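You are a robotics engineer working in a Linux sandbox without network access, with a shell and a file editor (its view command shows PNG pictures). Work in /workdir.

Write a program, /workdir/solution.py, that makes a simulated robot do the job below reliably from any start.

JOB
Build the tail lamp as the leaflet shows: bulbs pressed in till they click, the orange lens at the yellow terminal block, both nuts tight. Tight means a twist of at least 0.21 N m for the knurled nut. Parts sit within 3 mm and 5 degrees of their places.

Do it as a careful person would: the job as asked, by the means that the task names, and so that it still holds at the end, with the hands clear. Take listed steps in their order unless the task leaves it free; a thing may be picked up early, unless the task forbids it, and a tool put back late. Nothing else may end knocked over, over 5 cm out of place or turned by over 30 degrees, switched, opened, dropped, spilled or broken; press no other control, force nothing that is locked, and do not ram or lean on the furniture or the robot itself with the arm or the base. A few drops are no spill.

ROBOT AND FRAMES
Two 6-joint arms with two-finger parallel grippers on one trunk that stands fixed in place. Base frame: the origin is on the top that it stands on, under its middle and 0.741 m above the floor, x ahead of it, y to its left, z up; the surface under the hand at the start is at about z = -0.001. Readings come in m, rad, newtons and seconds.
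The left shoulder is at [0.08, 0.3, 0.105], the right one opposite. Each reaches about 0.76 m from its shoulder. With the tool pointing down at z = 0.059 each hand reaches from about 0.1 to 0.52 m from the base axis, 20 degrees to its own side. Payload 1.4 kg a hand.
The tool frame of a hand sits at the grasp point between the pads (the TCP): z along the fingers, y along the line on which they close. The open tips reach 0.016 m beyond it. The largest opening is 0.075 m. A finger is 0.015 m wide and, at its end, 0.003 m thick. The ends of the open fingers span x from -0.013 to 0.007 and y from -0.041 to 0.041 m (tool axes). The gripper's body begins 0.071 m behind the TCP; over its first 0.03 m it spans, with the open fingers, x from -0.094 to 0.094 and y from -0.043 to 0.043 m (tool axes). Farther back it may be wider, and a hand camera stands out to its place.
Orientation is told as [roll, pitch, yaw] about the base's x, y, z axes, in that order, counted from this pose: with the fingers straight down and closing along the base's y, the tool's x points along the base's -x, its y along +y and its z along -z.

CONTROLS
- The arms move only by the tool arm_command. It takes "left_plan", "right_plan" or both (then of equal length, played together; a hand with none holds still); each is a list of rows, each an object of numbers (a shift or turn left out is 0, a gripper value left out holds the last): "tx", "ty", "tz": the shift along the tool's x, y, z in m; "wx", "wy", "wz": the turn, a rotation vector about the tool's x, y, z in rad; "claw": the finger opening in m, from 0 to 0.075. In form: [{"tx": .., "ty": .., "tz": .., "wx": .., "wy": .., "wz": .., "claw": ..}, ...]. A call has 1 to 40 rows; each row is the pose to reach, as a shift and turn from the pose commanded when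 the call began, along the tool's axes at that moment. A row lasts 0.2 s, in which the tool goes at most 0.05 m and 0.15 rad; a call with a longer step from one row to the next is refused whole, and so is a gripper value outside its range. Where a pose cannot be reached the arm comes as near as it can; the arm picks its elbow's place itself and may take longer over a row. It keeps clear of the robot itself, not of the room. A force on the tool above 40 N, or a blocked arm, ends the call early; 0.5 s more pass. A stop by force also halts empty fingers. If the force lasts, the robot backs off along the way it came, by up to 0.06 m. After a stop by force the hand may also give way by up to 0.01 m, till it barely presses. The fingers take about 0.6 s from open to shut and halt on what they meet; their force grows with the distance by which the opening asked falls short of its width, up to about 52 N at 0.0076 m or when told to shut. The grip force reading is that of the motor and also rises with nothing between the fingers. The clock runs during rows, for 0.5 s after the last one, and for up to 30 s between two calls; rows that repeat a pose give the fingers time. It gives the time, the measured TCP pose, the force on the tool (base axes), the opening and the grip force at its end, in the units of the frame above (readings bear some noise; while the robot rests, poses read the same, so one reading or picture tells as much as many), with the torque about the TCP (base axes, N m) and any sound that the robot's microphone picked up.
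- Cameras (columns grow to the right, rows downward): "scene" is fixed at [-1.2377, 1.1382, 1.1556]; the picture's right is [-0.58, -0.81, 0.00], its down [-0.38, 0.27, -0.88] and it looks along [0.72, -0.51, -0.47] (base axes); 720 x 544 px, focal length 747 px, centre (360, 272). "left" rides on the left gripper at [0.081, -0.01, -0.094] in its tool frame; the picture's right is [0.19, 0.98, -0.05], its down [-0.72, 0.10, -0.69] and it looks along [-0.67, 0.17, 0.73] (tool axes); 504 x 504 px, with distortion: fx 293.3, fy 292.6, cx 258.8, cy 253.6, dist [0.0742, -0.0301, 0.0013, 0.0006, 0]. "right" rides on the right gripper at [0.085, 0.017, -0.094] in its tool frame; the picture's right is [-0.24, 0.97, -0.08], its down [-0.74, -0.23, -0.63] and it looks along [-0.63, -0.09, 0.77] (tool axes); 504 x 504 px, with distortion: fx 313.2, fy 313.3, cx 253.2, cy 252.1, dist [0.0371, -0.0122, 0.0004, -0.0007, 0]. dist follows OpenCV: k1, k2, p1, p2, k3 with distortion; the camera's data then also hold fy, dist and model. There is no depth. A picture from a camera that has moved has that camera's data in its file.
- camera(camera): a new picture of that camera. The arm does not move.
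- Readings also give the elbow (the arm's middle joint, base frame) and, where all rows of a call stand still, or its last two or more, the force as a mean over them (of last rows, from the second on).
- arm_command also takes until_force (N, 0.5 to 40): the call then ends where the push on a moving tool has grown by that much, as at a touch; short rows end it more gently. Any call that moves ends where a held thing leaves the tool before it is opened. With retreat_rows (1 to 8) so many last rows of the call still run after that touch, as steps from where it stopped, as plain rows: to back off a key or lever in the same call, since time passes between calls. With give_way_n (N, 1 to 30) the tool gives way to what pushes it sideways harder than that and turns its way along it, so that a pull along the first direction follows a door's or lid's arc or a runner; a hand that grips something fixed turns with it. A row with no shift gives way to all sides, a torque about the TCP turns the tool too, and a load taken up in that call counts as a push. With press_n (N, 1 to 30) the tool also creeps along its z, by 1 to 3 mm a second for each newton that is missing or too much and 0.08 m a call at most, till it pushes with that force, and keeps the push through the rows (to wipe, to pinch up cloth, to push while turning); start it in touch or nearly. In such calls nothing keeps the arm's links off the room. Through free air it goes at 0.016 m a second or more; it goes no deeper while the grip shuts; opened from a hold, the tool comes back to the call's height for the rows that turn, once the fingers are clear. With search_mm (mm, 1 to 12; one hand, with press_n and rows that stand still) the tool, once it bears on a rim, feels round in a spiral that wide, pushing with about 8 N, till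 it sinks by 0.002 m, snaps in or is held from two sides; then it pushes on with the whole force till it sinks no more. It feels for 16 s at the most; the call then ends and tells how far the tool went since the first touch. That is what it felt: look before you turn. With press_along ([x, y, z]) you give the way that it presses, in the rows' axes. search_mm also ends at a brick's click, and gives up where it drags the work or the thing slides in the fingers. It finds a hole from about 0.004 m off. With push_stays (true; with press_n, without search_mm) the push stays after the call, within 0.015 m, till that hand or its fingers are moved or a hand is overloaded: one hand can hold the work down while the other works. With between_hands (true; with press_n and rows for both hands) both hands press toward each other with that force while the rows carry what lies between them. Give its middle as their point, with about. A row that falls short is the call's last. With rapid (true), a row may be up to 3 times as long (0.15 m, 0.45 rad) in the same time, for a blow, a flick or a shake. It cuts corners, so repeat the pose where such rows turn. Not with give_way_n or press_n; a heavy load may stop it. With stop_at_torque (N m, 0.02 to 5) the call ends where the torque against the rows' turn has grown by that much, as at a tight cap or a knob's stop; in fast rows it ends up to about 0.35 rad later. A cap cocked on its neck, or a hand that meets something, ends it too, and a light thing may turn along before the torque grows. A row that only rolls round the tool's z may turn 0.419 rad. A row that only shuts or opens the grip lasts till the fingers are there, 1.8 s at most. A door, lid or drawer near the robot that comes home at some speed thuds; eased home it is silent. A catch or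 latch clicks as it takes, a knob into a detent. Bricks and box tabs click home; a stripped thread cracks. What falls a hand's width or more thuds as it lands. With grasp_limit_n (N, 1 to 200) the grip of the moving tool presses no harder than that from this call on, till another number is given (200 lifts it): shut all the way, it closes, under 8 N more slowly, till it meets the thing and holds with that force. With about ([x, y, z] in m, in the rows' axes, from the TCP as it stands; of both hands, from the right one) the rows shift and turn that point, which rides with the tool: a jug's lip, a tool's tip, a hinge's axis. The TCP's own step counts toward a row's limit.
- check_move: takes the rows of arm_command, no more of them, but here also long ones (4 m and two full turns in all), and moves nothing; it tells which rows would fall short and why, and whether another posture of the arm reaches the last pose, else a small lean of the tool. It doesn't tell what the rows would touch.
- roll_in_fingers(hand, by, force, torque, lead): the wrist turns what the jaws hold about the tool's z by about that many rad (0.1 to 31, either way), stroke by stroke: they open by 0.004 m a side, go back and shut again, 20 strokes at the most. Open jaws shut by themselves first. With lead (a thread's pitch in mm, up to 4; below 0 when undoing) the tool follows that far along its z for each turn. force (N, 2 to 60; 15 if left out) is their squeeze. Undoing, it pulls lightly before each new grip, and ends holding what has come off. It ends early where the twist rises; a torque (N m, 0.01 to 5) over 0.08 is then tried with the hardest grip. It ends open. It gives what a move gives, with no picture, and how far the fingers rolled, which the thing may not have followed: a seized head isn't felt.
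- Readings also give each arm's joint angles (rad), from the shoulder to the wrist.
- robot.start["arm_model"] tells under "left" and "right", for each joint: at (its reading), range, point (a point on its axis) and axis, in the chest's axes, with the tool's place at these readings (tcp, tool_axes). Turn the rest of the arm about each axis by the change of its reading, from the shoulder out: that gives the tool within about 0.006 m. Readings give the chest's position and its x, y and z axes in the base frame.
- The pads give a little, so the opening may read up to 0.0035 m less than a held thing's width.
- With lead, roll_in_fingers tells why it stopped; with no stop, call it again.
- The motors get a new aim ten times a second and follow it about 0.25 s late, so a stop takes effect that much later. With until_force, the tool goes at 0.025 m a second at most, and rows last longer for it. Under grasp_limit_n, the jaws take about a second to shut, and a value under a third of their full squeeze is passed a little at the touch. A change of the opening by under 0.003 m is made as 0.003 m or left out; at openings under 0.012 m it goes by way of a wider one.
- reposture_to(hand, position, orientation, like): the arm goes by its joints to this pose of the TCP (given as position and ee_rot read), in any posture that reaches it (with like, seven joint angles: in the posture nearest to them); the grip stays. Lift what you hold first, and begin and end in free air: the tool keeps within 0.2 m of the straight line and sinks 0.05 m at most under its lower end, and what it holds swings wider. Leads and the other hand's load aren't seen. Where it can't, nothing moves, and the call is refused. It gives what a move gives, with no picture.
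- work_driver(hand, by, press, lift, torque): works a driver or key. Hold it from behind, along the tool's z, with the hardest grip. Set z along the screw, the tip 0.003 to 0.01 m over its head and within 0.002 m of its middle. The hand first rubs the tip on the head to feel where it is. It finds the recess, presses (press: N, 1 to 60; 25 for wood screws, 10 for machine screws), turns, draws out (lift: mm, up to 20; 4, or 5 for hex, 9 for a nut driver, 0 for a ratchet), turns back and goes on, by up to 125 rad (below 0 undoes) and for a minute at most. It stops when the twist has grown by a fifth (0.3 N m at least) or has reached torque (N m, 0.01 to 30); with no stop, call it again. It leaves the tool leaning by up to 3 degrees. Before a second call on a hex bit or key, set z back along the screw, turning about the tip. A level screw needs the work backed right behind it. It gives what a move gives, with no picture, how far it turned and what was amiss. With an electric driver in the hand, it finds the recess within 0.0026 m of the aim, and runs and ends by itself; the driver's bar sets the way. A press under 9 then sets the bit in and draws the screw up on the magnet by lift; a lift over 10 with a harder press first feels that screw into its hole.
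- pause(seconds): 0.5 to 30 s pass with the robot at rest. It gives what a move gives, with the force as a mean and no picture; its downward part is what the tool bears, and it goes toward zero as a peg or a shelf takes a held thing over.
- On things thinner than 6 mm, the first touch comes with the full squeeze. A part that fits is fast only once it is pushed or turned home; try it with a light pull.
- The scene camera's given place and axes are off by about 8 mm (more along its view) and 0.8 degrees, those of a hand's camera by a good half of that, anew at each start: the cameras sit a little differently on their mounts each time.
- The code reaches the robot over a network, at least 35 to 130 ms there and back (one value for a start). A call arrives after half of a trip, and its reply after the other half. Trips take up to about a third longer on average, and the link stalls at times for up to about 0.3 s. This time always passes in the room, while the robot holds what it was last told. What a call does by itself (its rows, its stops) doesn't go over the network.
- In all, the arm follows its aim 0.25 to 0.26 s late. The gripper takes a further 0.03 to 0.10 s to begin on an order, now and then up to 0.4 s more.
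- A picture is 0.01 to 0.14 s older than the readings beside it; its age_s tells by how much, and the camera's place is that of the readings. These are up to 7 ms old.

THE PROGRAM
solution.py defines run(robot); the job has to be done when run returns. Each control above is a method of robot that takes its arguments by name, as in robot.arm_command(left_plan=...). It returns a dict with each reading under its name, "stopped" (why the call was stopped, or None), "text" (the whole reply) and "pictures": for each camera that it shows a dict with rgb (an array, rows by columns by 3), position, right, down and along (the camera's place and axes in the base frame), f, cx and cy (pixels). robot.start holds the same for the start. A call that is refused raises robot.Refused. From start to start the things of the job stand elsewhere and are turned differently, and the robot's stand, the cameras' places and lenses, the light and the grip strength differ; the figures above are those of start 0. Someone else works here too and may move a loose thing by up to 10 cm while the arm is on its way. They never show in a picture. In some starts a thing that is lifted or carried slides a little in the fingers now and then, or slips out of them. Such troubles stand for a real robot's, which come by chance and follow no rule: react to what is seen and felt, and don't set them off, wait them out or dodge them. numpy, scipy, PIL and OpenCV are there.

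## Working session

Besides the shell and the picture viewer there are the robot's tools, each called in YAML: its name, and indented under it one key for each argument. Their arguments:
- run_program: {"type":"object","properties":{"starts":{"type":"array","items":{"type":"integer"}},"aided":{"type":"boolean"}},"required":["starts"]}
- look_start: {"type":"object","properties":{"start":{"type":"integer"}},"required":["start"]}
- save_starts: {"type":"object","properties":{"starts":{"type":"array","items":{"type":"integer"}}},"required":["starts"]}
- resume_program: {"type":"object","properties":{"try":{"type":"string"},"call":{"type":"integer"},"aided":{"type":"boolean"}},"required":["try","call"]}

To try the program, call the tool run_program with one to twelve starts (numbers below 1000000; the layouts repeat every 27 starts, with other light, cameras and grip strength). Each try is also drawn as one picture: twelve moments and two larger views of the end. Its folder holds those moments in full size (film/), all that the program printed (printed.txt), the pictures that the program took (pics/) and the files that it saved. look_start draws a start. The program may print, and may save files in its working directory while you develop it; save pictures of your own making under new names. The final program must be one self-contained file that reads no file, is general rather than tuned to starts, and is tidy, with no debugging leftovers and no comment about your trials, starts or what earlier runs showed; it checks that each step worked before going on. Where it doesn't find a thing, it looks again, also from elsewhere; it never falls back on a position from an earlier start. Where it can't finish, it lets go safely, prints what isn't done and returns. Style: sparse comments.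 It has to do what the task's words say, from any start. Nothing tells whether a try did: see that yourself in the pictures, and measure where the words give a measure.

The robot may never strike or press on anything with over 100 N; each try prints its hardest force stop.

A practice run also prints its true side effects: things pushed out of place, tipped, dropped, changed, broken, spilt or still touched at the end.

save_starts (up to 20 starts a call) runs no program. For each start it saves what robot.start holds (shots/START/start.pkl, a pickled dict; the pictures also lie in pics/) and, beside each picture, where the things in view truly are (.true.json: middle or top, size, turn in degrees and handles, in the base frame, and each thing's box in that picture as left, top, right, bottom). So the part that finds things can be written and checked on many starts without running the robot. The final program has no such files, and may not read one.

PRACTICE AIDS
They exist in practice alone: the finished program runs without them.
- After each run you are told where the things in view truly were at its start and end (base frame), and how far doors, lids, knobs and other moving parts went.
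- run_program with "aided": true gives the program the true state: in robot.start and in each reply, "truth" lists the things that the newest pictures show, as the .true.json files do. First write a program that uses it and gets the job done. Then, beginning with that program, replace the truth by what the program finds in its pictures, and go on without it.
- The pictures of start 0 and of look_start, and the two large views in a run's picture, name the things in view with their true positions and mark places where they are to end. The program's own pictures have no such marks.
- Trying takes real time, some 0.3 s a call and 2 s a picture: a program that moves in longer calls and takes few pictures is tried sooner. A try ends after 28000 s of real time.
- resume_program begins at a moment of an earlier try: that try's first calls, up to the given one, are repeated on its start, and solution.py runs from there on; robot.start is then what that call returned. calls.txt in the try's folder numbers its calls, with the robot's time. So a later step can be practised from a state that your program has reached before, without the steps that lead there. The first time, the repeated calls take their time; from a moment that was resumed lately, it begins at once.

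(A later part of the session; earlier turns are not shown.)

```bash
cd /workdir && sed -n 36,110p src/e_cell.py; cat src/f_survey.py
```

```text
    def add(self, kind, T, name=None):
        self.things.append(Thing(kind, T, self.k, name))
        return self.things[-1]

    def loaded_balls(self, arm, q, gap):
        centres, radii = arm.balls(q, gap)
        if arm.held is None:
            return centres, radii
        load = LOAD_BALLS[arm.held.kind] * self.k
        return np.concatenate([centres, put(arm.tool_at(q) @ arm.grip, load[:, :3])], -2), np.r_[radii, load[:, 3]]

    def clearance(self, arm, q, gap, ignore=(), floor=None, loaded=True):
        """The least room round the arm for each of the postures q; room round the robot itself counts less."""
        centres, radii = self.loaded_balls(arm, q, gap) if loaded else arm.balls(q, gap)
        room = (centres[..., 2] - radii)[:, radii < 0.04].min(1) - (self.floor if floor is None else floor)
        for thing in self.things:
            if thing is not arm.held and thing not in ignore:
                near = norm(centres - thing.pivot, axis=-1) < thing.reach + 0.07
                gaps = np.full(near.shape, 0.07)
                gaps[near] = thing.distance(centres[near])
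                room = np.minimum(room, (gaps - radii).min(1))
        upper = put(arm.links(q)[1], arm.points[1:3])
        hand = radii < 0.04
        own = to_segment(centres[:, hand], upper[:, :1], upper[:, 1:]) - 0.046
        foot = to_segment(centres[:, hand], arm.base, arm.base + 0.1 * Z) - 0.065
        mast = to_segment(centres, 0 * Z, Z) - 0.065
        room = np.min([room, (np.minimum(own, foot) - radii[hand]).min(1), (mast - radii).min(1)], 0)
        theirs, their_radii = self.other(arm).claimed()
        pick = lambda r: (r > 0.005) | (np.arange(len(r)) % 3 == 0)
        mine, its = pick(radii), pick(their_radii)
        apart = norm(centres[:, mine, None] - theirs[its], axis=-1) - radii[mine, None] - their_radii[its]
        return np.minimum(room, apart.min((1, 2)) - 0.02)

    def route(self, arm, goal, gap):
        """A clear way in joint space, over raised waypoints if need be."""
        floor = min(self.floor, arm.tool[2, 3] - 0.03, arm.tool_at(goal)[2, 3] - 0.03)
        ends = self.clearance(arm, np.array([arm.q, goal]), gap, floor=floor)

        def raised(q, by):
            return arm.feasible(arm.joints_for(shifted(arm.tool_at(q), by * Z)), 0.03)

        def detours():
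            yield []
            for up, down in ((0.02, 0), (0, 0.02), (0.04, 0), (0, 0.04), (0.04, 0.02), (0.05, 0.05), (0.08, 0.08),
                             (0.13, 0.13)):
                yield [raised(arm.q, up), raised(goal, down)]
            for _ in range(60):
                middle = (arm.q + goal) / 2 + RNG.normal(size=6) * 0.35
                yield [raised(arm.q, RNG.uniform(0, 0.06)), raised(middle, 0.05), raised(goal, RNG.uniform(0, 0.06))]

        best, refusals = (-0.008, None), 0
        for via in detours():
            stops = [arm.q] + via + [goal]
            way = np.vstack([np.linspace(a, b, int(np.abs(b - a).max() / 0.04) + 2) for a, b in zip(stops, stops[1:])])
            gone = np.r_[0, np.cumsum(np.abs(np.diff(way, axis=0)).max(1))]
            wanted = np.minimum(0.014, np.minimum(ends[0] + 0.05 * gone, ends[1] + 0.05 * (gone[-1] - gone)) - 0.002)
            spare = (self.clearance(arm, way, gap, floor=floor) - wanted).min()
            if spare > best[0]:
                if self.allowed(arm, way):
                    best = (spare, way)
                else:
                    refusals += 1
            if best[0] >= 0 or refusals > 3:
                break
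        return best[1]

    def allowed(self, arm, way):
        rows = arm.rows(way[np.linspace(0, len(way) - 1, min(len(way), 16)).astype(int)][1:])
        try:
            return 'fall short' not in self.robot.check_move(**{arm.side + '_plan': rows})['text']
        except self.robot.Refused:
            return False

    def travel(self, arm, goals, gap=None):
        """Goes to the first of the postures that a clear way leads to, and returns its index."""
# ---------------------------------------------------------------- finding the parts

def patches(z):
    return grid((-95, -84, -28, 28, 84, 95), (-19, 19), (z,))


MARKS = {**{f'{tint} lens': [(tint, ring(11, 27))] for tint in ('orange', 'red', 'white')},
         'nut': [('brass', ring(8, 16.3))], 'bulb': [('white', ring(8.5, 34))],
         'reflector': [], 'gasket': [('cork', patches(6.2))], 'bezel': [('black', patches(5))]}
LENSES = ('orange lens', 'red lens', 'white lens')
SMALL_PARTS = {**dict.fromkeys(LENSES, 1), 'bulb': 3, 'nut': 2}


def credit(thing, views, scene):
    """From 0 to 1, how well outline and colours bear the thing out."""
    P, good = agreement(thing, views, scene)
    share, count = good.sum() / (len(good) + 4), len(good)
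    if thing.kind in PLATES:
        x, y, _ = thing.local(P).T
        features = [good[(np.digitize(x, (-90, -28, 28, 90)) == i) & (np.abs(y) < 27)] for i in range(5)]
        shares = [feature.mean() for feature in features if len(feature) > 7]
        share = (share + min(shares)) / 2 + 0.05 if len(shares) > 2 else 0
    for tint, P in MARKS[thing.name]:
        shares, counts = tint_share(tint, thing.at(P), views, scene + [thing])
        share *= min(1, (shares @ counts + 1) / (counts.sum() + 1) / 0.6)
    return share * min(1, count / 25)


class Survey:
    def __init__(self, cell):
        self.cell = cell

    def run(self, views):
        cell = self.cell
        self.find_block(views)
        self.find_leaflet([view for view in views if view.arm is cell.right])
        cell.add('holders', cell.board.T)
        self.find_plates(PLATES, cell.board.at([505, 10, 10]))
        cell.park(cell.right)
        views = [view for view in views if view.arm is cell.left]
        views += [self.glance(cell.left, cell.board.at([x, y, 10]))
                  for x, y in ((130, 80), (-30, 110), (-160, 110), (-190, -40))]
        for name, count in SMALL_PARTS.items():
            self.search(name, self.places(cell.board.at([0, 30, 0]), (0.2, 0.28)), views, count)
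        cell.floor = cell.board.T[2, 3] + 0.04

    def find_plates(self, names, middle):
        cell, missing = self.cell, list(names)
        for azimuth, x, y in ((3.1, 0, 0), (-1.5, 0.04, 0), (1.5, -0.04, 0), (0, 0.08, 0.05), (3.1, 0, -0.08),
                              (-1.5, 0, 0.1), (3.1, 0.12, 0), (1.5, -0.08, 0)):
            view = self.glance(cell.right, middle + [x, y, 0], bearing(azimuth, 0.3), 0.3, 0.12)
            missing = [name for name in missing if not self.search(name, self.places(middle, (0.18, 0.12)), [view])]
            if not missing:
                break

    def glance(self, arm, point, toward=Z, distance=0.23, size=0.06):
        cell = self.cell
        view = cell.look(arm, point + ring(size, 0, 6), toward, distance, loose=0.45)
        cell.anchor([view])
        return view

    def find_block(self, views):
        """Turns the housing's frame so that the terminal block is at its negative end."""
        housing, spots = self.cell.housing, BLOCK + grid((-10, 0, 10), (-4, 2), (0,))
        here, there = (tint_share('brass', housing.at(spots * [s, s, 1]), views, [housing])[0].mean() for s in (1, -1))
        if abs(here - there) < 0.2:
            raise Setback('the yellow terminal block was not found')
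        if there > here:
            housing.T = housing.T @ pose(R=about(Z, np.pi))
        self.cell.add('block', housing.T).ride(housing)

    def find_leaflet(self, views):
        cell, guesses = self.cell, []
        leaflet, others = Thing('leaflet', np.eye(4), MM), [cell.housing]
        places = cell.board.at(grid(np.arange(0, 400, 4), np.arange(135, 300, 4), (2 - BOARD,)))
        for yaw in np.radians(np.arange(-6, 7, 2)):
            leaflet.T = pose(R=about(Z, yaw) @ cell.board.T[:3, :3] @ about(X, LEAFLET_LEAN))
            scores = sweep(leaflet, places, views, others, 2.5, tile=0.2)
            guesses += [(scores[i], shifted(leaflet.T, places[i])) for i in peaks(places, scores, 0.03, 2)]
        if best_fit(leaflet, best_of(guesses, 4), views, others, spread(0.004, 0.002, 0.01, 0.02)) > 0.35:
            cell.leaflet.T = leaflet.T

    def places(self, middle, half, step=0.003):
        P = middle + grid(*(np.arange(-h, h, step) for h in half), (0,))
        P[:, 2] = self.cell.ground(P)
        return P

    def proposals(self, name, places, views):
        cell, kind = self.cell, name.split()[-1]
        probe = Thing('glass' if kind == 'bulb' else kind, np.eye(4), cell.k)
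        tint, mark = ('white', 0 * Z) if kind == 'bulb' else (MARKS[name][0][0], MARKS[name][0][1][0] * cell.k)
        if kind == 'bulb':
            places = np.vstack([places + z * cell.k * Z for z in (GLASS_R, 18, GLASS)])
        for other in cell.things:
            places = places[other.distance(places + probe.pivot) > 0.003]
        shares, counts = tint_share(tint, places + mark, views, cell.things)
        places = places[shares >= 0.5]
        if not len(places):
            return []
        scores = sweep(probe, places, views, cell.things, 2.5)
        count, foot = (12, GLASS * cell.k * Z) if kind == 'bulb' else (6, 0 * Z)
        return [pose(places[i] - foot) for i in peaks(places, scores, 0.014, count) if scores[i] > 0.08]

    def plate_proposals(self, name, places, views):
        cell, guesses = self.cell, []
        probe = Thing(name, np.eye(4), cell.k)
        places = np.unique(np.round(places / 0.006), axis=0) * [0.006, 0.006, 0] + cell.board.at(10 * Z) * Z
        for yaw in np.radians(np.arange(-24, 25, 3)):
            probe.T = pose(R=about(Z, yaw) @ cell.board.T[:3, :3])
            scores = sweep(probe, places, views, [], 4, tile=0.15)
            guesses += [(scores[i], shifted(probe.T, places[i])) for i in peaks(places, scores, 0.02, 6)]
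        scores, poses = map(np.array, zip(*guesses))
        return poses[peaks(put(poses, np.outer([-0.1, 0.1], X)).reshape(-1, 6), scores, 0.03, 5)]

    def examine(self, thing, views):
        """Fits a proposed thing to the views, in whichever way it lies."""
        scene, T = self.cell.things, thing.T
        if thing.kind in PLATES:
            track(thing, views, scene, spread(0.003, 0.004, 0.04, 0.025), draws=600, count=2)
        elif thing.kind == 'bulb':
            glass = Thing('glass', pose(thing.pivot), thing.k)
            if best_fit(glass, [glass.T], views, scene, spread(0.003, 0.004, 0, 0)) < 0.35:
                return 0
            thing.T = shifted(glass.T, -GLASS * thing.k * Z)
            axes = unit(np.vstack([Z] + [ring(1, z, 20) for z in (0.7, 0.18, -0.18)]))
            axes = axes[glass.T[2, 3] - GLASS * thing.k * axes[:, 2] > self.cell.table - 0.004]
            starts = [thing.T] + orient_bulb(thing, axes, views, scene)
            best_fit(thing, starts, views, scene, spread(0.003, 0.004, 0.12, 0.12))
        elif 0.25 < best_fit(thing, [T], views, scene, spread(0.003, 0.004, 0.04, 0)) < 0.72:
            guesses, upright = [], thing.T
            places = T[:3, 3] + grid(*[np.arange(-12, 13, 1.5)] * 2, np.arange(-6, 7, 2)) * MM
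            for R in turn(ring(0.24, 0)):
                thing.T = pose(R=R)
                scores = sweep(thing, places, views, [], 1.5, tile=1)
                guesses.append((scores.max(), pose(places[scores.argmax()], R)))
            best_fit(thing, [upright] + best_of(guesses, 2), views, scene, spread(0.003, 0.004, 0.1, 0))
        return credit(thing, views, scene) * len(views) / (len(views) + 0.3)

    def is_known(self, thing):
        return any(other.kind == thing.kind and other.distance(thing.pivot) < 0.006 for other in self.cell.things)

    def search(self, name, places, views, wanted=1, guesses=()):
        """Adds up to so many things of that name that the views show at the places."""
        cell, found, taken = self.cell, [], []
        for T in [*guesses, *(self.plate_proposals if name in PLATES else self.proposals)(name, places, views)]:
            thing = Thing(name.split()[-1], T, cell.k, name)
            near = sorted((v for v in views if v.sees(T[:3, 3])), key=lambda v: norm(v.eye - T[:3, 3]))[:6]
            if near:
                found.append((self.examine(thing, near), thing))
        for merit, thing in sorted(found, key=lambda entry: -entry[0]):
            if len(taken) < wanted and merit > 0.55 and not self.is_known(thing):
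                taken.append(thing)
                cell.things.append(thing)
                cell.racks.setdefault(name, thing.T)
        return taken

    def hunt(self, name, guesses):
        """Looks for a missing part, first where it was seen last, then all over the table."""
        cell = self.cell
        guesses = [cell.last_seen.get(name, cell.board.T), *guesses]
        last = guesses[0][:3, 3]
        spots = cell.board.at(grid((-280, -120, 40, 200, 360, 520), (-70, 90), (0,)))
        for spot in [np.r_[last[:2], spots[0, 2]], *sorted(spots, key=lambda spot: norm(spot - last))]:
            arm = cell.left if spot[1] > -0.03 else cell.right
            cell.park(cell.other(arm))
            azimuth = np.arctan2(*(arm.base - spot)[1::-1]) + RNG.uniform(-0.5, 0.5)
            views = [self.glance(arm, spot, bearing(azimuth + side, 0.4), 0.25) for side in (-1, 1)]
            found = self.search(name, self.places(spot, (0.16, 0.16)), views, 1, guesses)
            if found:
                return found
        raise Setback(f'the {name} was not found')
```

```bash
cd /workdir && cat src/g_hands.py
```

```text
# ---------------------------------------------------------------- handling the parts

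HOVER = 0.04
PAD = np.array([0, 0, 0.0115])
ROUGH = (1.2 * MM, 1.2 * MM, 0.04)
WIDTH = {'lens': 41, 'bulb': 22, 'nut': 26, **dict.fromkeys(PLATES, 56)}
SQUEEZE = {'lens': 25, 'bulb': 35, 'nut': 30, **dict.fromkeys(PLATES, 35)}
FINGERTIPS_AT = {'lens': 13, 'nut': 6, **dict.fromkeys(PLATES, -3.5)}


def feet(kind):
    return np.outer(STUDS, X) if kind in PLATES else ring(WIDTH[kind] / 2.5, 0, 4)


def grips(thing, lean):
    """The ways to hold a part leaning by up to so many degrees, as its poses in the tool's frame, and their costs."""
    kind, k = thing.kind, thing.k
    tilt, offset, short = grid(np.radians(np.arange(-lean, lean + 1, 5)),
                               (0, 20, 40, 55, 70, 85) if kind in PLATES else (0,),
                               (0, 2.5) if kind == 'bulb' and lean > 90 else (0,)).T
    overhang = (TIP - PAD[2]) * np.cos(tilt) + np.maximum(0.007 * np.sin(tilt), -0.004 * np.sin(tilt))
    height = GLASS * k if kind == 'bulb' else FINGERTIPS_AT[kind] * k + overhang
    held_at = np.outer(offset * k, -X) + np.outer(height, Z)
    ways = pose(PAD + np.outer(short * MM, Z), about(Y, tilt) @ FINGERS_DOWN) @ pose(-held_at)
    return ways, (tilt / (0.5 if lean < 40 else 1.5)) ** 2 + (offset / 60) ** 2 + short


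class Hands:
    def __init__(self, cell):
        self.cell = cell

    def postures(self, arm, thing, T, ways, lift=HOVER):
        """For each way to hold a part that is at T: the cost of its best turn about its own axis, that pose,
        and the room beside the fingers."""
        cell, gap, flat = self.cell, WIDTH[thing.kind] * thing.k + 0.006, thing.kind in PLATES
        if not flat:
            T = pose(T[:3, 3], swing(Z, T[:3, 2]) @ about(Z, np.arctan2(T[1, 2], T[0, 2])))
        poses = T @ pose(R=about(Z, np.arange(0, 6.28, np.pi if flat else np.pi / 12)))
        tools = shifted(poses @ inv(ways)[:, None], 0.006 * flat * Z).reshape(-1, 4, 4)
        q, above = arm.joints_for(tools), arm.joints_for(shifted(tools, lift * Z))
        leeway = np.minimum(arm.leeway(q), arm.leeway(above))
        clear, room = np.where(leeway > 0.04, 1.0, 0), np.zeros(len(q))
        for posture in (q, above):
            ok = clear > 0
            clear[ok] = np.clip(cell.clearance(arm, posture[ok], gap, [thing], cell.table, False), 0, clear[ok])
        beneath = [cell.board] + [part for part in cell.lamp if part.reach > 0.1]
        room[ok] = cell.clearance(arm, q[ok], gap, [thing] + beneath, -1, False)
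        cost = (4 * np.exp(-room / 0.004) + 4 * np.exp(-clear / 0.003) + 4 * np.exp(-leeway / 0.15) + 0.1 * q[:, 5] ** 2
                + (between(tools[:, :3, 2], -Z) / 0.5) ** 2 + (tools[:, 2, 1] / 0.2) ** 2)
        cost[clear == 0] = np.inf
        for failed in cell.failed_grips:
            cost += 6 * np.exp(-norm(twist_of(tools @ inv(failed), failed[:3, 3]) / np.repeat([0.03, 0.4], 3), axis=1))
        cost, room = cost.reshape(len(ways), -1), room.reshape(len(ways), -1)
        best = cost.argmin(1)
        return cost.min(1), poses[best], room[np.arange(len(ways)), best]

    def plan(self, arm, thing, T, lean, goals=(), lift=HOVER):
        """The best grip on a part at T that also serves at a goal: cost, the part's pose, the grip, the opening."""
        ways, awkward = grips(thing, lean)
        cost, poses, room = self.postures(arm, thing, T, ways)
        ok = np.isfinite(cost)
        if len(goals) and ok.any():
            cost[ok] += np.min([self.postures(arm, thing, goal, ways[ok], lift)[0] for goal in goals], 0)
        best = (cost + awkward).argmin()
        gap = WIDTH[thing.kind] * thing.k + np.clip(room[best] + 0.003, 0.005, 0.016)
        return cost[best] + awkward[best], poses[best], ways[best], min(gap, 0.075)

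    def grasp(self, arm, thing, plan):
        cell, flat = self.cell, thing.kind in PLATES
        _, thing.T, grip, gap = plan
        cell.travel(arm, arm.joints_for(shifted(thing.T @ inv(grip), HOVER * Z)), gap)
        view = cell.photo(arm)
        doubt = spread(0.0025, 0.001 + 0.002 * flat, 0.02, 0.03)
        share = track(thing, [view], cell.things, doubt, draws=400, count=1)
        if share < 0.65 and credit(thing, [view], cell.things) < 0.45:
            raise Lost(thing, 'is no longer where it was seen')
        tool = thing.T @ inv(grip)
        arm.glide(shifted(tool, 0.02 * Z))
        arm.settle(shifted(tool, 0.02 * Z), [PAD], (1.5 * MM, 4 * MM, 0.05), 4)
        arm.glide(shifted(tool, 0.001 * Z), 0.03)
        arm.settle(tool, [PAD], ROUGH, 5)
        reached = arm.error(tool, [PAD], (0.0045, 0.0035 + 0.003 * flat, 0.1)) < 1
        if reached:
            arm.fingers(0, SQUEEZE[thing.kind])
        if not reached or abs(arm.gap + 0.001 - WIDTH[thing.kind] * thing.k) > 0.004:
            cell.failed_grips.append(tool)
            raise Lost(thing, 'was missed by the fingers' if reached else 'could not be reached as it lies')
        arm.held, arm.grip, arm.clicked = thing, inv(arm.tool) @ thing.T, False
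        arm.grip[1, 3] -= put(arm.grip @ inv(grip), PAD)[1]

    def lift(self, arm):
        start = arm.tool
        arm.bias = arm.bias + arm.burden(arm.q)
        arm.glide(shifted(start, 0.02 * Z), 0.03, free=False)
        if arm.tool[2, 3] < start[2, 3] + 0.013 and arm.force[2] < -4:
            arm.glide(start, 0.02, free=False)
            thing = arm.held
            self.release(arm)
            raise Lost(thing, 'is stuck where it lies')
        arm.glide(shifted(start, HOVER * Z), 0.04)
        if not self.holds(arm):
            raise Setback(f'the {arm.held.name} has slipped')

    def hold_down(self, arm, spots, force):
        """Presses shut fingertips on one of the spots, the earlier in the list the better."""
        cell = self.cell
        index, tilt, aside, spin = grid(range(len(spots)), np.arange(0, 1.2, 0.1), (-0.6, -0.3, 0, 0.3, 0.6),
                                        np.arange(0, 6.2, 0.52)).T
        P = spots[index.astype(int)]
        back = bearing(np.arctan2(*(arm.base - spots[0])[1::-1]) + aside, tilt).T
        tools = pose(P, swing(Z, back) @ about(Z, spin) @ FINGERS_DOWN) @ pose(-TIP * Z)
        q, above = (arm.joints_for(shifted(tools, z * Z)) for z in (0.016, HOVER))
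        leeway = np.minimum(arm.leeway(q), arm.leeway(above))
        ok = np.flatnonzero(leeway > 0.1)
        ok = ok[np.argsort((0.2 * index + 2 * tilt + aside ** 2 + 0.2 * q[:, 5] ** 2 + 0.2 / leeway)[ok])][:400]
        ok = [i for i in ok if cell.clearance(arm, np.array([q[i], above[i]]), 0, floor=cell.table).min() > 0.006]
        tool = tools[ok[cell.travel(arm, above[ok], 0.003)]]
        arm.glide(shifted(tool, 0.012 * Z))
        arm.glide(shifted(tool, -0.003 * Z), 0.02, free=False)
        arm.press(-force * Z, put(arm.tool, TIP * Z), steps=8)

    def holds(self, arm):
        return arm.held is not None and arm.gap > WIDTH[arm.held.kind] * arm.held.k - 0.008

    def hold_doubt(self, arm):
        lean = 0.06 if arm.held.kind == 'bulb' else 0.02
        A = np.kron(np.eye(2), arm.tool[:3, :3])
        A[:3, 3:] = np.cross(arm.tool[:3, :3].T, arm.held.pivot - put(arm.tool, PAD)).T
        return A @ np.diag([0.0012, 0.0004, 0.0012, lean, 0.06, lean]) ** 2 @ A.T

    def check_hold(self, arm, view):
        """Finds how the part sits in the hand from the hand's own picture."""
        thing, scene, tool = arm.held, self.cell.things, view.T @ inv(arm.mount)
        start = shifted(thing.T, -put(inv(tool), thing.pivot)[1] * tool[:3, 1])
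        for widen, enough in ((1, 0.55), (9, 0.55), (1, 0.4)) if self.holds(arm) else ():
            thing.T = start
            if track(thing, [view], scene, widen * self.hold_doubt(arm), draws=200 * widen, count=2) > enough:
                arm.grip = inv(tool) @ thing.T
                return
        raise Setback(f'the {thing.name} has slipped')

    def observe(self, arm):
        """Finds the lamp, the hand and what it holds from both cameras."""
        cell, thing = self.cell, arm.held
        views = [cell.photo(arm), cell.photo(cell.other(arm))]
        self.check_hold(arm, views[0])
        thing.ride(views[0])
        cell.anchor(views)
        if thing.kind == 'bulb':
            axes = unit(np.vstack([ring(0.2 * i, 1, 6 * i) for i in (1, 2, 3)])) @ thing.T[:3, :3].T
            starts = [thing.T] + orient_bulb(thing, axes, views, cell.things)
            best_fit(thing, starts, views, cell.things, 2 * self.hold_doubt(arm))
        cell.anchor(views, {thing: self.hold_doubt(arm)})
        thing.ride(None)
        arm.grip = inv(arm.tool) @ thing.T
        return views

    def release(self, arm):
        thing = arm.held
        arm.relax()
        arm.held = None
        arm.fingers(WIDTH[thing.kind] * thing.k + 0.01)
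        arm.rise(0.03)

    def resting_places(self, thing):
        """Poses in which the part could be set down upright."""
        cell = self.cell
        if thing.kind in PLATES:
            return [cell.racks[thing.kind]]
        spots = cell.board.at(grid(np.arange(-180, 181, 20), np.arange(-100, 101, 20), (0,)))
        room = np.min([t.distance(spots + 0.01 * Z) for t in cell.things if t not in (thing, cell.board)], 0)
        handy = np.minimum(room, 0.06) - 0.15 * np.abs(norm(spots - cell.left.base, axis=1) - 0.3)
        return [pose(spots[i]) for i in peaks(spots, handy, 0.06, 7) if room[i] > thing.reach]

    def lying_places(self, arm, bulb):
        """Poses in which a bulb could be laid down, and what it would cost to stand it up from there."""
        lying = pose(GLASS_R * bulb.k * Z, swing(Z, ring(1, 0.18))) @ pose(-GLASS * bulb.k * Z)
        places = self.resting_places(bulb)
        return [(T, min(self.plan(arm, bulb, T, 60, places)[0], 50)) for place in places[:4] for T in place @ lying]

    def ways_down(self, arm, places):
        options = []
        for T, onward in places:
            cost, poses, _ = self.postures(arm, arm.held, shifted(T, 0.002 * Z), arm.grip[None])
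            if np.isfinite(cost[0]):
                options.append((-cost[0] - onward, shifted(poses[0] @ inv(arm.grip), -0.002 * Z)))
        return best_of(options, 6)

    def set_down(self, arm):
        cell, thing = self.cell, arm.held
        tools = self.ways_down(arm, [(T, 0) for T in self.resting_places(thing)])
        if not tools and thing.kind == 'bulb':
            tools = self.ways_down(arm, self.lying_places(arm, thing))
        if not tools:
            raise Setback(f'there is no place to lay the {thing.name} down')
        tool = tools[cell.travel(arm, arm.joints_for(shifted(np.array(tools), HOVER * Z)))]
        arm.glide(shifted(tool, 0.012 * Z))
        arm.glide(shifted(tool, -0.003 * Z), 0.02, free=False)
        self.release(arm)
```

```bash
cd /workdir && cat src/h_job.py; cat dev/hooks.py; cat dev/r_p5.py; cat build.sh; cat smoke.py
```

```text
# ---------------------------------------------------------------- fitting one part

# Heights of a part's underside above the housing's foot, in mm: seated, on the rim of its entry, and safely past that.
SEAT = {'reflector': 25, 'bulb': 14, 'gasket': 29, 'lens': 28.5, 'bezel': 38, 'nut': 42.8}
RIM = {'reflector': 56, 'bulb': 25, 'gasket': 56, 'lens': 35, 'bezel': 59, 'nut': 56}
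ENTERED = {'reflector': 53, 'bulb': 19.5, 'gasket': 53, 'lens': 32, 'bezel': 53, 'nut': 52}
ABOVE = {**dict.fromkeys(PLATES, 80), 'bulb': 50, 'lens': 66, 'nut': 70}
OVERTRAVEL = {'lens': 0.01, 'bulb': 0.01, 'nut': 0.008, **dict.fromkeys(PLATES, 0.016)}
LEAN = {'bulb': 20, 'nut': 0, 'lens': 35, **dict.fromkeys(PLATES, 35)}  # degrees between hand and part at the seat
TURN_STEP = np.pi / 24
TIGHT = 0.21 + 0.12  # N m, with a margin for the noise in the wrist's reading


class Fitting:
    """One step of the leaflet: a part of that name goes into its seat, x mm along the housing."""

    def __init__(self, cell, name, x):
        self.cell, self.hands, self.survey = cell, Hands(cell), Survey(cell)
        self.name, self.kind, self.x = name, name.split()[-1], x
        self.arm = self.thing = None
        self.clicked = False
        self.idle_twists = [0.1]

    def seat(self, thing=None, height=None):
        """The seat in the housing's frame, or a pose at that height over it, turned as near as may be to the thing."""
        R = np.eye(3) if thing is None else (inv(self.cell.housing.T) @ thing.T)[:3, :3]
        R = about(Z, np.pi * (R[0, 0] < 0)) if self.kind in PLATES else swing(R[:, 2], Z) @ R
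        return pose(np.array([self.x, 0, height or SEAT[self.kind]]) * self.cell.k, R)

    @property
    def goal(self):
        return self.cell.housing.T @ self.seat()

    @property
    def lift(self):
        return (ABOVE[self.kind] - SEAT[self.kind] - 6) * self.cell.k

    def place_of(self, thing):
        """How far the part is off the seat's axis, and how high its underside is at its lowest and highest, in mm."""
        P = self.cell.housing.local(thing.at(feet(self.kind)))
        off = P - put(self.seat(thing), feet(self.kind) * thing.k) / thing.k
        return norm(off[:, :2], axis=1).max(), P[:, 2].min(), P[:, 2].max()

    def has_entered(self, thing):
        off, _, high = self.place_of(thing)
        return off < 6 and high < ENTERED[self.kind]

    def attempt(self):
        self.take()
        if not self.has_entered(self.thing):
            self.hands.lift(self.arm)
            self.hands.check_hold(self.arm, self.cell.photo(self.arm))
            self.bring()
            self.enter()
        {'bulb': self.click_in, 'nut': self.screw_on}.get(self.kind, self.lay_in)()
        self.verify()

    def take(self):
        """Grips the part so that it can go into its seat; if need be, it is first set down in a handier way."""
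        loose = [thing for thing in self.cell.things if thing.name == self.name and thing.seat is None]
        over_seat = shifted(self.goal, np.outer([0, 3, 6, 12], Z) * MM)
        loose = [thing for thing in loose if self.has_entered(thing)] or loose or self.survey.hunt(self.name, over_seat)
        for _ in range(4):
            self.arm, self.thing, plan, ready = self.choose(loose)
            self.hands.grasp(self.arm, self.thing, plan)
            if ready:
                return
            self.hands.lift(self.arm)
            self.hands.set_down(self.arm)
            loose = [self.thing]
        raise Lost(self.thing, 'cannot be gripped in a way that suits its seat')

    def choose(self, loose):
        """The arm, the part and the grip to use, and whether that grip serves at the seat."""
        cell, hands, bulb = self.cell, self.hands, self.kind == 'bulb'
        aims = [(LEAN[self.kind], [self.goal], self.lift), (60 if bulb else 35, hands.resting_places(loose[0]))]
        arms = cell.arms[::-1] if self.kind in PLATES else cell.arms
        for limit, arm, aim in itertools.product((11 if bulb else np.inf, np.inf), arms, aims + [(100,)] * bulb):
            cell.park(cell.other(arm))
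            plans = {thing: hands.plan(arm, thing, thing.T, *aim) for thing in loose}
            thing = min(plans, key=lambda thing: plans[thing][0])
            if plans[thing][0] < limit:
                return arm, thing, plans[thing], aim is aims[0]
        raise Lost(loose[0], 'cannot be gripped as it lies')

    def bring(self):
        cell, arm = self.cell, self.arm
        cost, poses, _ = self.hands.postures(arm, self.thing, shifted(self.goal, 0.003 * Z), arm.grip[None], self.lift)
        if np.isinf(cost[0]):
            raise Setback(f'the {self.name} cannot be set in as it is held')
        descent = arm.joints_for(shifted(poses[0] @ inv(arm.grip), np.outer([self.lift + 0.003, -0.003], Z)))
        cell.travel(arm, descent[0])
        self.watch(0.18, descent[1:])

    def watch(self, distance, postures):
        """Takes the other hand's camera to where it sees the seat, clear of the postures that this arm will take."""
        cell, other = self.cell, self.cell.other(self.arm)
        points = put(shifted(self.goal, 0.6 * self.lift * Z), np.vstack([feet(self.kind), ring(35, 0, 4)]) * cell.k)
        azimuth = np.arctan2(*(other.base - points.mean(0))[1::-1])
        self.arm.ahead = postures
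        vantages = cell.vantages(other, points, bearing(azimuth, 0.9), distance, ignore=cell.things)
        self.arm.ahead = []
        if len(vantages):
            cell.travel(other, vantages, 0.075)

    def move_to(self, height, beyond=0.0):
        """Moves the part to that height on the seat's axis; if the aim lies beyond it, it may bear on something."""
        T = shifted(self.cell.housing.T @ self.seat(self.thing, height) @ inv(self.arm.grip), -beyond * Z)
        self.arm.glide(T, 0.02 if beyond else 0.03, free=not beyond)

    def enter(self):
        """Lowers the part into its entry; where it lands on the rim, lifts it and aims anew."""
        arm, rim = self.arm, RIM[self.kind]
        for _ in range(12):
            self.hands.observe(arm)
            off, low, _ = self.place_of(self.thing)
            if off > 25:
                self.bring()
            elif off > 4 and low < rim + 2:
                arm.rise(0.02)
            elif off > 4:
                self.move_to(max(low, rim + 12))
            else:
                self.move_to(rim + 5)
                self.move_to(rim, OVERTRAVEL[self.kind])
                if self.kind == 'bulb':
                    arm.press(-6 * Z, self.thing.pivot)
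                else:
                    self.hands.observe(arm)
                if self.has_entered(self.thing):
                    return
                self.move_to(rim + 14)
        raise Setback(f'the {self.name} does not go in')

    def lay_in(self):
        self.move_to(SEAT[self.kind], 0.003)
        self.hands.release(self.arm)

    def click_in(self):
        for force in (8, 13, 18, 23, 27, 31, 34):
            if not self.arm.clicked:
                self.arm.press(-force * Z, self.thing.pivot)
        self.clicked |= self.arm.clicked
        self.hands.release(self.arm)

    def on_stud(self):
        return self.cell.housing.T @ self.seat(height=np.mean(self.place_of(self.thing)[1:]))

    def arc(self):
        """The hand's poses, seen from the nut, along the longest free clockwise turn about it."""
        cell, arm = self.cell, self.arm
        tools = pose(R=about(Z, np.arange(0, 6.28, TURN_STEP))) @ inv(grips(self.thing, 0)[0][0])
        q = arm.joints_for(self.on_stud() @ tools)
        order = np.argsort(-q[:, 5] * arm.axes[5, 2])
        free = (arm.leeway(q) > 0.08) & (cell.clearance(arm, q, arm.gap, [self.thing], cell.table) > 0.003)
        longest = max(np.split(order, np.flatnonzero(~free[order])), key=len)[1:]
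        if len(longest) < 5:
            raise Setback('there is no room to turn the nut')
        return tools[longest]

    def screw_on(self):
        cell, arm, nut = self.cell, self.arm, self.thing
        self.hands.release(arm)
        cell.park(cell.other(arm))
        arc, gap = self.arc(), arm.gap
        self.watch(0.25, arm.joints_for(self.on_stud() @ arc[::4]))
        cell.travel(arm, arm.joints_for(shifted(self.on_stud() @ arc[0], 0.025 * Z)))
        for _ in range(int(55 / TURN_STEP / (len(arc) - 1))):
            nut.T = self.on_stud()
            cell.anchor([cell.photo(each) for each in cell.arms], {nut: spread(0.0003, 0.0015, 0.002, 0)})
            tools = self.on_stud() @ arc
            arm.glide(tools[0], 0.03)
            arm.settle(tools[0], [PAD], ROUGH, 3)
            stroke = arm.joints_for(tools)
            if self.turn_nut(stroke[1:]):
                arm.relax()
                arm.fingers(gap)
                return arm.rise(0.03)
            arm.fingers(gap)
            arm.trace(stroke[-2::-1])
        raise Lost(nut, 'does not get tight')

    def turn_nut(self, stroke):
        """Turns with a light grip or, near the seat, firmly and step by step; tells whether the nut is tight."""
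        arm, near = self.arm, self.place_of(self.thing)[1] < SEAT['nut'] + 1.5
        arm.fingers(0, 200 if near else 18)
        for part in stroke[:, None] if near else [stroke]:
            if abs(arm.gap + 0.0015 - WIDTH['nut'] * self.cell.k) > 0.003 or not arm.trace(part, free=False):
                raise Lost(self.thing, 'has slipped from the fingers')
            if not near:
                self.idle_twists.append(arm.moment[2])
            elif arm.moment[2] > np.median(self.idle_twists) + TIGHT:
                return True
        return False

    def verify(self):
        """Checks with both cameras that the part is in its seat; from then on it counts as part of the lamp."""
        cell, thing = self.cell, self.thing
        views = [cell.photo(arm) for arm in cell.arms]
        thing.seat = self.seat(thing)
        thing.ride(cell.housing)
        cell.anchor(views)
        share = track(thing, views, cell.things, spread(0.0002, 0.002, 0.015, 0.003), draws=400, count=2)
        off, low, high = self.place_of(thing)
        leeway = 4.5 if self.clicked else 1.8
        if share < 0.45 or off > 2.5 or max(high - SEAT[self.kind], SEAT[self.kind] - low) > leeway:
            thing.ride(None).seat = None
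            raise Lost(thing, 'does not sit in its place')


# ---------------------------------------------------------------- the job

class Job:
    ATTEMPTS = 8

    def __init__(self, robot):
        self.cell = Cell(robot)
        self.hands = Hands(self.cell)
        self.steps = ([('reflector', 0)] + [('bulb', x) for x in SOCKETS] + [('gasket', 0)]
                      + list(zip(LENSES, SOCKETS)) + [('bezel', 0)] + [('nut', x) for x in STUDS])

    def prepare(self):
        calibration = Calibration(self.cell)
        calibration.run()
        Survey(self.cell).run([view for view, *_ in calibration.sightings])

    def work(self):
        while self.steps:
            self.persist(Fitting(self.cell, *self.steps[0]))
            del self.steps[0]

    def persist(self, fitting):
        trouble = None
        for _ in range(self.ATTEMPTS):
            try:
                if trouble:
                    self.recover(getattr(trouble, 'thing', None))
                return fitting.attempt()
            except (Setback, self.cell.robot.Refused) as setback:
                print(f'Setback: {setback}.')
                trouble = setback
        raise Setback('too many attempts failed')

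    def recover(self, lost=None):
        """Gets both hands empty and up in free air, and forgets where the parts in doubt are."""
        cell = self.cell
        doubtful = {arm.held for arm in cell.arms} | {lost}
        for arm in cell.arms:
            if self.hands.holds(arm):
                arm.relax()
                arm.rise(0.04)
                cell.park(cell.other(arm))
                self.hands.set_down(arm)
            elif arm.tool[2, 3] < cell.floor + 0.05:
                arm.relax()
                arm.fingers(arm.gap + 0.008)
                arm.rise(0.04)
            arm.held = None
        for thing in doubtful & set(cell.things):
            cell.last_seen[thing.name] = thing.T
            cell.things.remove(thing)

    def withdraw(self):
        for arm in self.cell.arms[::-1] * 2:
            try:
                self.recover()
                self.cell.park(arm)
            except (Setback, self.cell.robot.Refused) as reason:
                print(f'While withdrawing: {reason}.')


def run(robot):
    job = Job(robot)
    try:
        job.prepare()
        job.work()
    except (Setback, robot.Refused) as reason:
        print(f'Stopped: {reason}.')
    job.withdraw()
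    print('Not done: ' + ', '.join(name for name, _ in job.steps) if job.steps else 'The tail lamp is built.')
class Spy:
    def __init__(self, robot, n=0):
        self.r, self.n, self.start, self.Refused, self.log, self.truth = robot, n, robot.start, robot.Refused, [], {}
    def __getattr__(self, name):
        f = getattr(self.r, name)
        def call(**k):
            self.n += 1
            r = f(**k)
            for t in r.get('truth', []): self.truth[t['name']] = t
            if name == 'check_move':
                if 'fall short' in r['text']: say(self.n, 'CHECK', r['text'][:260])
            elif name != 'camera':
                self.log.append((self.n, name, k, {a: b for a, b in r.items() if a not in ('pictures', 'truth')}))
                odd = {a: b for a, b in r.items() if not a.startswith(('left_', 'right_', 'chest', 'time', 'text', 'pictures', 'truth')) and 'joints allow' not in a and b}
                if odd: say(self.n, name, odd)
            return r
        return call
SHOT = [0]
def snap(cell, views, things, tag, point=None, scale=2):
    ims = [overlay(v, things, cell.things, scale, None if point is None else (point, 800)) for v in views]
    SHOT[0] += 1; cv2.imwrite(f'o{cell.robot.n:04d}_{tag.replace(" ", "_")}.jpg', np.hstack(ims))
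def rel(cell, t):
    M = inv(cell.housing.T) @ t.T
    return f'{M[:3, 3] / cell.k} ax {np.degrees(M[:2, 2])} yaw {np.degrees(np.arctan2(M[1, 0], M[0, 0])):.2f}'
def _wrap(cls, name, after):
    f = getattr(cls, name)
    def g(self, *a, **k):
        r = f(self, *a, **k); after(self, r, *a, **k); return r
    setattr(cls, name, g)
def _obs(self, views, arm):
    c, t = self.cell, arm.held
    dump((c, views, t, arm), c.robot, f'd{c.robot.n:04d}_obs.pkl')
    say(c.robot.n, 'observe', t.name, rel(c, t), 'sup', np.array([support(x, [v], c.things) for x in (t, c.housing) for v in views]).ravel(), 'trim', twist_of(arm.trim, arm.tool[:3, 3]) * 1e3, 'grip', arm.grip[:3, 3] * 1e3, np.degrees(turn_of(arm.grip[:3, :3] @ FINGERS_DOWN)), 'H', c.housing.T[:2, 3] * 1e3)
    snap(c, views, c.lamp + [t], 'obs_' + t.name, *((None, 2) if t.kind in PLATES else (t.T[:3, 3], 3)))
_wrap(Hands, 'observe', _obs)
_settle = Arm.settle
def settle(self, T, points, tol, *a, **k):
    n, e = self.robot.n, self.error(T, points, tol); r = _settle(self, T, points, tol, *a, **k)
    say(self.robot.n, '  settle', self.side, f'{e:.1f} -> {self.error(T, points, tol):.1f} in', self.robot.n - n, ((put(T, points) - put(self.tool, points)) * 1e3).ravel()); return r
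Arm.settle = settle
_track = track
def track(thing, views, scene, doubt, **k):
    T = thing.T; r = _track(thing, views, scene, doubt, **k)
    caller = sys._getframe(1).f_code.co_name
    if caller != 'examine':
        if caller != 'check_hold' or r < 0.65: say('  track', caller, thing.name, f'{r:.2f} credit {credit(thing, views, scene) if thing.name in MARKS else 0:.2f}', twist_of(thing.T @ inv(T), thing.pivot) * 1e3)
        if caller != 'check_hold' or r < 0.65: snap(CELL[0], views, [thing], caller + '_' + thing.name)
        if caller == 'verify': say(CELL[0].robot.n, 'VERIFY', thing.name, f'{r:.2f}', rel(CELL[0], thing))
        if caller != 'check_hold' or r < 0.6: dump((CELL[0], views, thing, T), CELL[0].robot, f'd{CELL[0].robot.n:04d}_{caller}.pkl')
    return r
CELL = [None]
def save(cell, tag, *more):
    dump((cell, cell.robot.n, cell.robot.start, more), cell.robot, f'ck_{tag}.pkl'); say('CHECKPOINT', tag, cell.robot.n)
def restore(robot, run, tag):
    spy = Spy(robot)
    cell, spy.n, spy.start, more = load(f'/workdir/runs/{run}_start{os.getcwd().split("start")[-1].split("_")[0]}/ck_{tag}.pkl', spy)
    CELL[0] = cell; cell.__dict__.setdefault('failed_grips', [])
    for a in cell.arms: a.ahead = []; a.__dict__.setdefault('placed', False)
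    return (cell, *more)
def holes(cell, t):
    M = inv(cell.housing.T) @ t.T
    P = put(M, np.outer(STUDS, X) * cell.k) / cell.k
    P = P[np.argsort(P[:, 0])]
    return f'{(P - np.outer(STUDS, X) - 55.9 * Z).ravel()} roll {np.degrees(M[1, 2]):.1f}'
def _before(cls, name, before):
    f = getattr(cls, name)
    def g(self, *a, **k):
        before(self, *a, **k); return f(self, *a, **k)
    setattr(cls, name, g)
JOB = [None]
def _att(self):
    say(self.cell.robot.n, 'STEP', self.name, self.x, f'cpu {time.process_time():.0f}'); save(self.cell, f'{self.cell.robot.n}', JOB[0].steps)
_before(Fitting, 'attempt', _att)
_before(Fitting, 'enter', lambda s: save(s.cell, f'{s.cell.robot.n}', JOB[0].steps))
_before(Fitting, 'screw_on', lambda s: save(s.cell, f'{s.cell.robot.n}', JOB[0].steps))
def print(*a): say(CELL[0].robot.n, 'PRINT', *a)
_before(Hands, 'grasp', lambda s, arm, t, plan: say(s.cell.robot.n, 'GRASP', arm.side, t.name, t.pivot * 1e3, t.axis, f'cost {plan[0]:.1f} tilt', np.degrees(plan[2][0, 2]).round(), 'gap', round(plan[3] * 1e3)))
_examine = Survey.examine
SEEN = []
def examine(self, thing, views):
    r = _examine(self, thing, views); SEEN.append((r, thing)); return r
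Survey.examine = examine
def _search(self, r, name, places, views, wanted=1, guesses=()):
    c = self.cell; say(c.robot.n, 'SEARCH', name, [t.pivot * 1e3 for t in r], np.array(sorted([m for m, _ in SEEN])[::-1][:wanted + 2]), f'cpu {time.process_time():.0f}'); SEEN.clear()
    if sys._getframe(2).f_code.co_name == 'hunt':
        snap(c, views, r + c.lamp, 'hunt_' + name); dump((c, views, name, places[::7], r), c.robot, f'd{c.robot.n:04d}_hunt.pkl')
_wrap(Survey, 'search', _search)
def begin(robot):
    job = JOB[0] = Job(Spy(robot)); CELL[0] = job.cell; job.prepare(); save(job.cell, 'survey', job.steps)
    return job
def resume(robot, run, tag):
    cell, steps = restore(robot, run, tag)
    job = JOB[0] = Job.__new__(Job); job.cell, job.hands, job.steps = cell, Hands(cell), steps
    return job
_turn_nut = Fitting.turn_nut
def turn_nut(self, stroke):
    log = self.cell.robot.log; n = len(log); r = _turn_nut(self, stroke)
    say(self.cell.robot.n, 'TURN', f'{self.place_of(self.thing)[1]:.1f}', len(stroke), r, ' '.join(f'{e[3][self.arm.side + "_moment"][2] * 100:.0f}' for e in log[n + 1:]))
    return r
Fitting.turn_nut = turn_nut
_lift = Hands.lift
def lift(self, arm):
    log = self.cell.robot.log; n = len(log); z = arm.reading[2, 3]; name = arm.held.name
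    try: _lift(self, arm)
    finally:
        r = log[n][3]
        if name in PLATES: say(self.cell.robot.n, 'LIFT', name, f"{(r[arm.side + '_position'][2] - z) * 1e3:.1f}", r[arm.side + '_contact_force'], r[arm.side + '_moment'])
Hands.lift = lift
def _prep(self, r): save(self.cell, 'survey', self.steps)
_wrap(Job, 'prepare', _prep)
def _init(self, r, robot): JOB[0] = self; CELL[0] = self.cell
_wrap(Job, '__init__', _init)
_run = run
def run(robot):
    try: _run(Spy(robot))
    except Exception: say('EXC', traceback.format_exc())
    import resource; say(f'cpu {time.process_time():.0f} rss {resource.getrusage(0).ru_maxrss // 1024}')
    pickle.dump(CELL[0].robot.log, open('calls.pkl', 'wb'))
#!/bin/bash
cd /workdir; cat src/[a-h]_*.py > solution.py
for f in "$@"; do cat dev/$f.py >> solution.py; done
python3 lint.py
import runpy, pickle, os
os.makedirs('/tmp/smoke', exist_ok=True); os.chdir('/tmp/smoke'); open('log.txt','w')
class R:
    class Refused(Exception): pass
    start = pickle.load(open('/workdir/shots/1/start.pkl','rb'))
    def check_move(self, **k): return {'text': 'ok'}
    def arm_command(self, **k): raise self.Refused('smoke')
    camera = arm_command
runpy.run_path('/workdir/solution.py')['run'](R())
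print(open('log.txt').read()[-700:])
```

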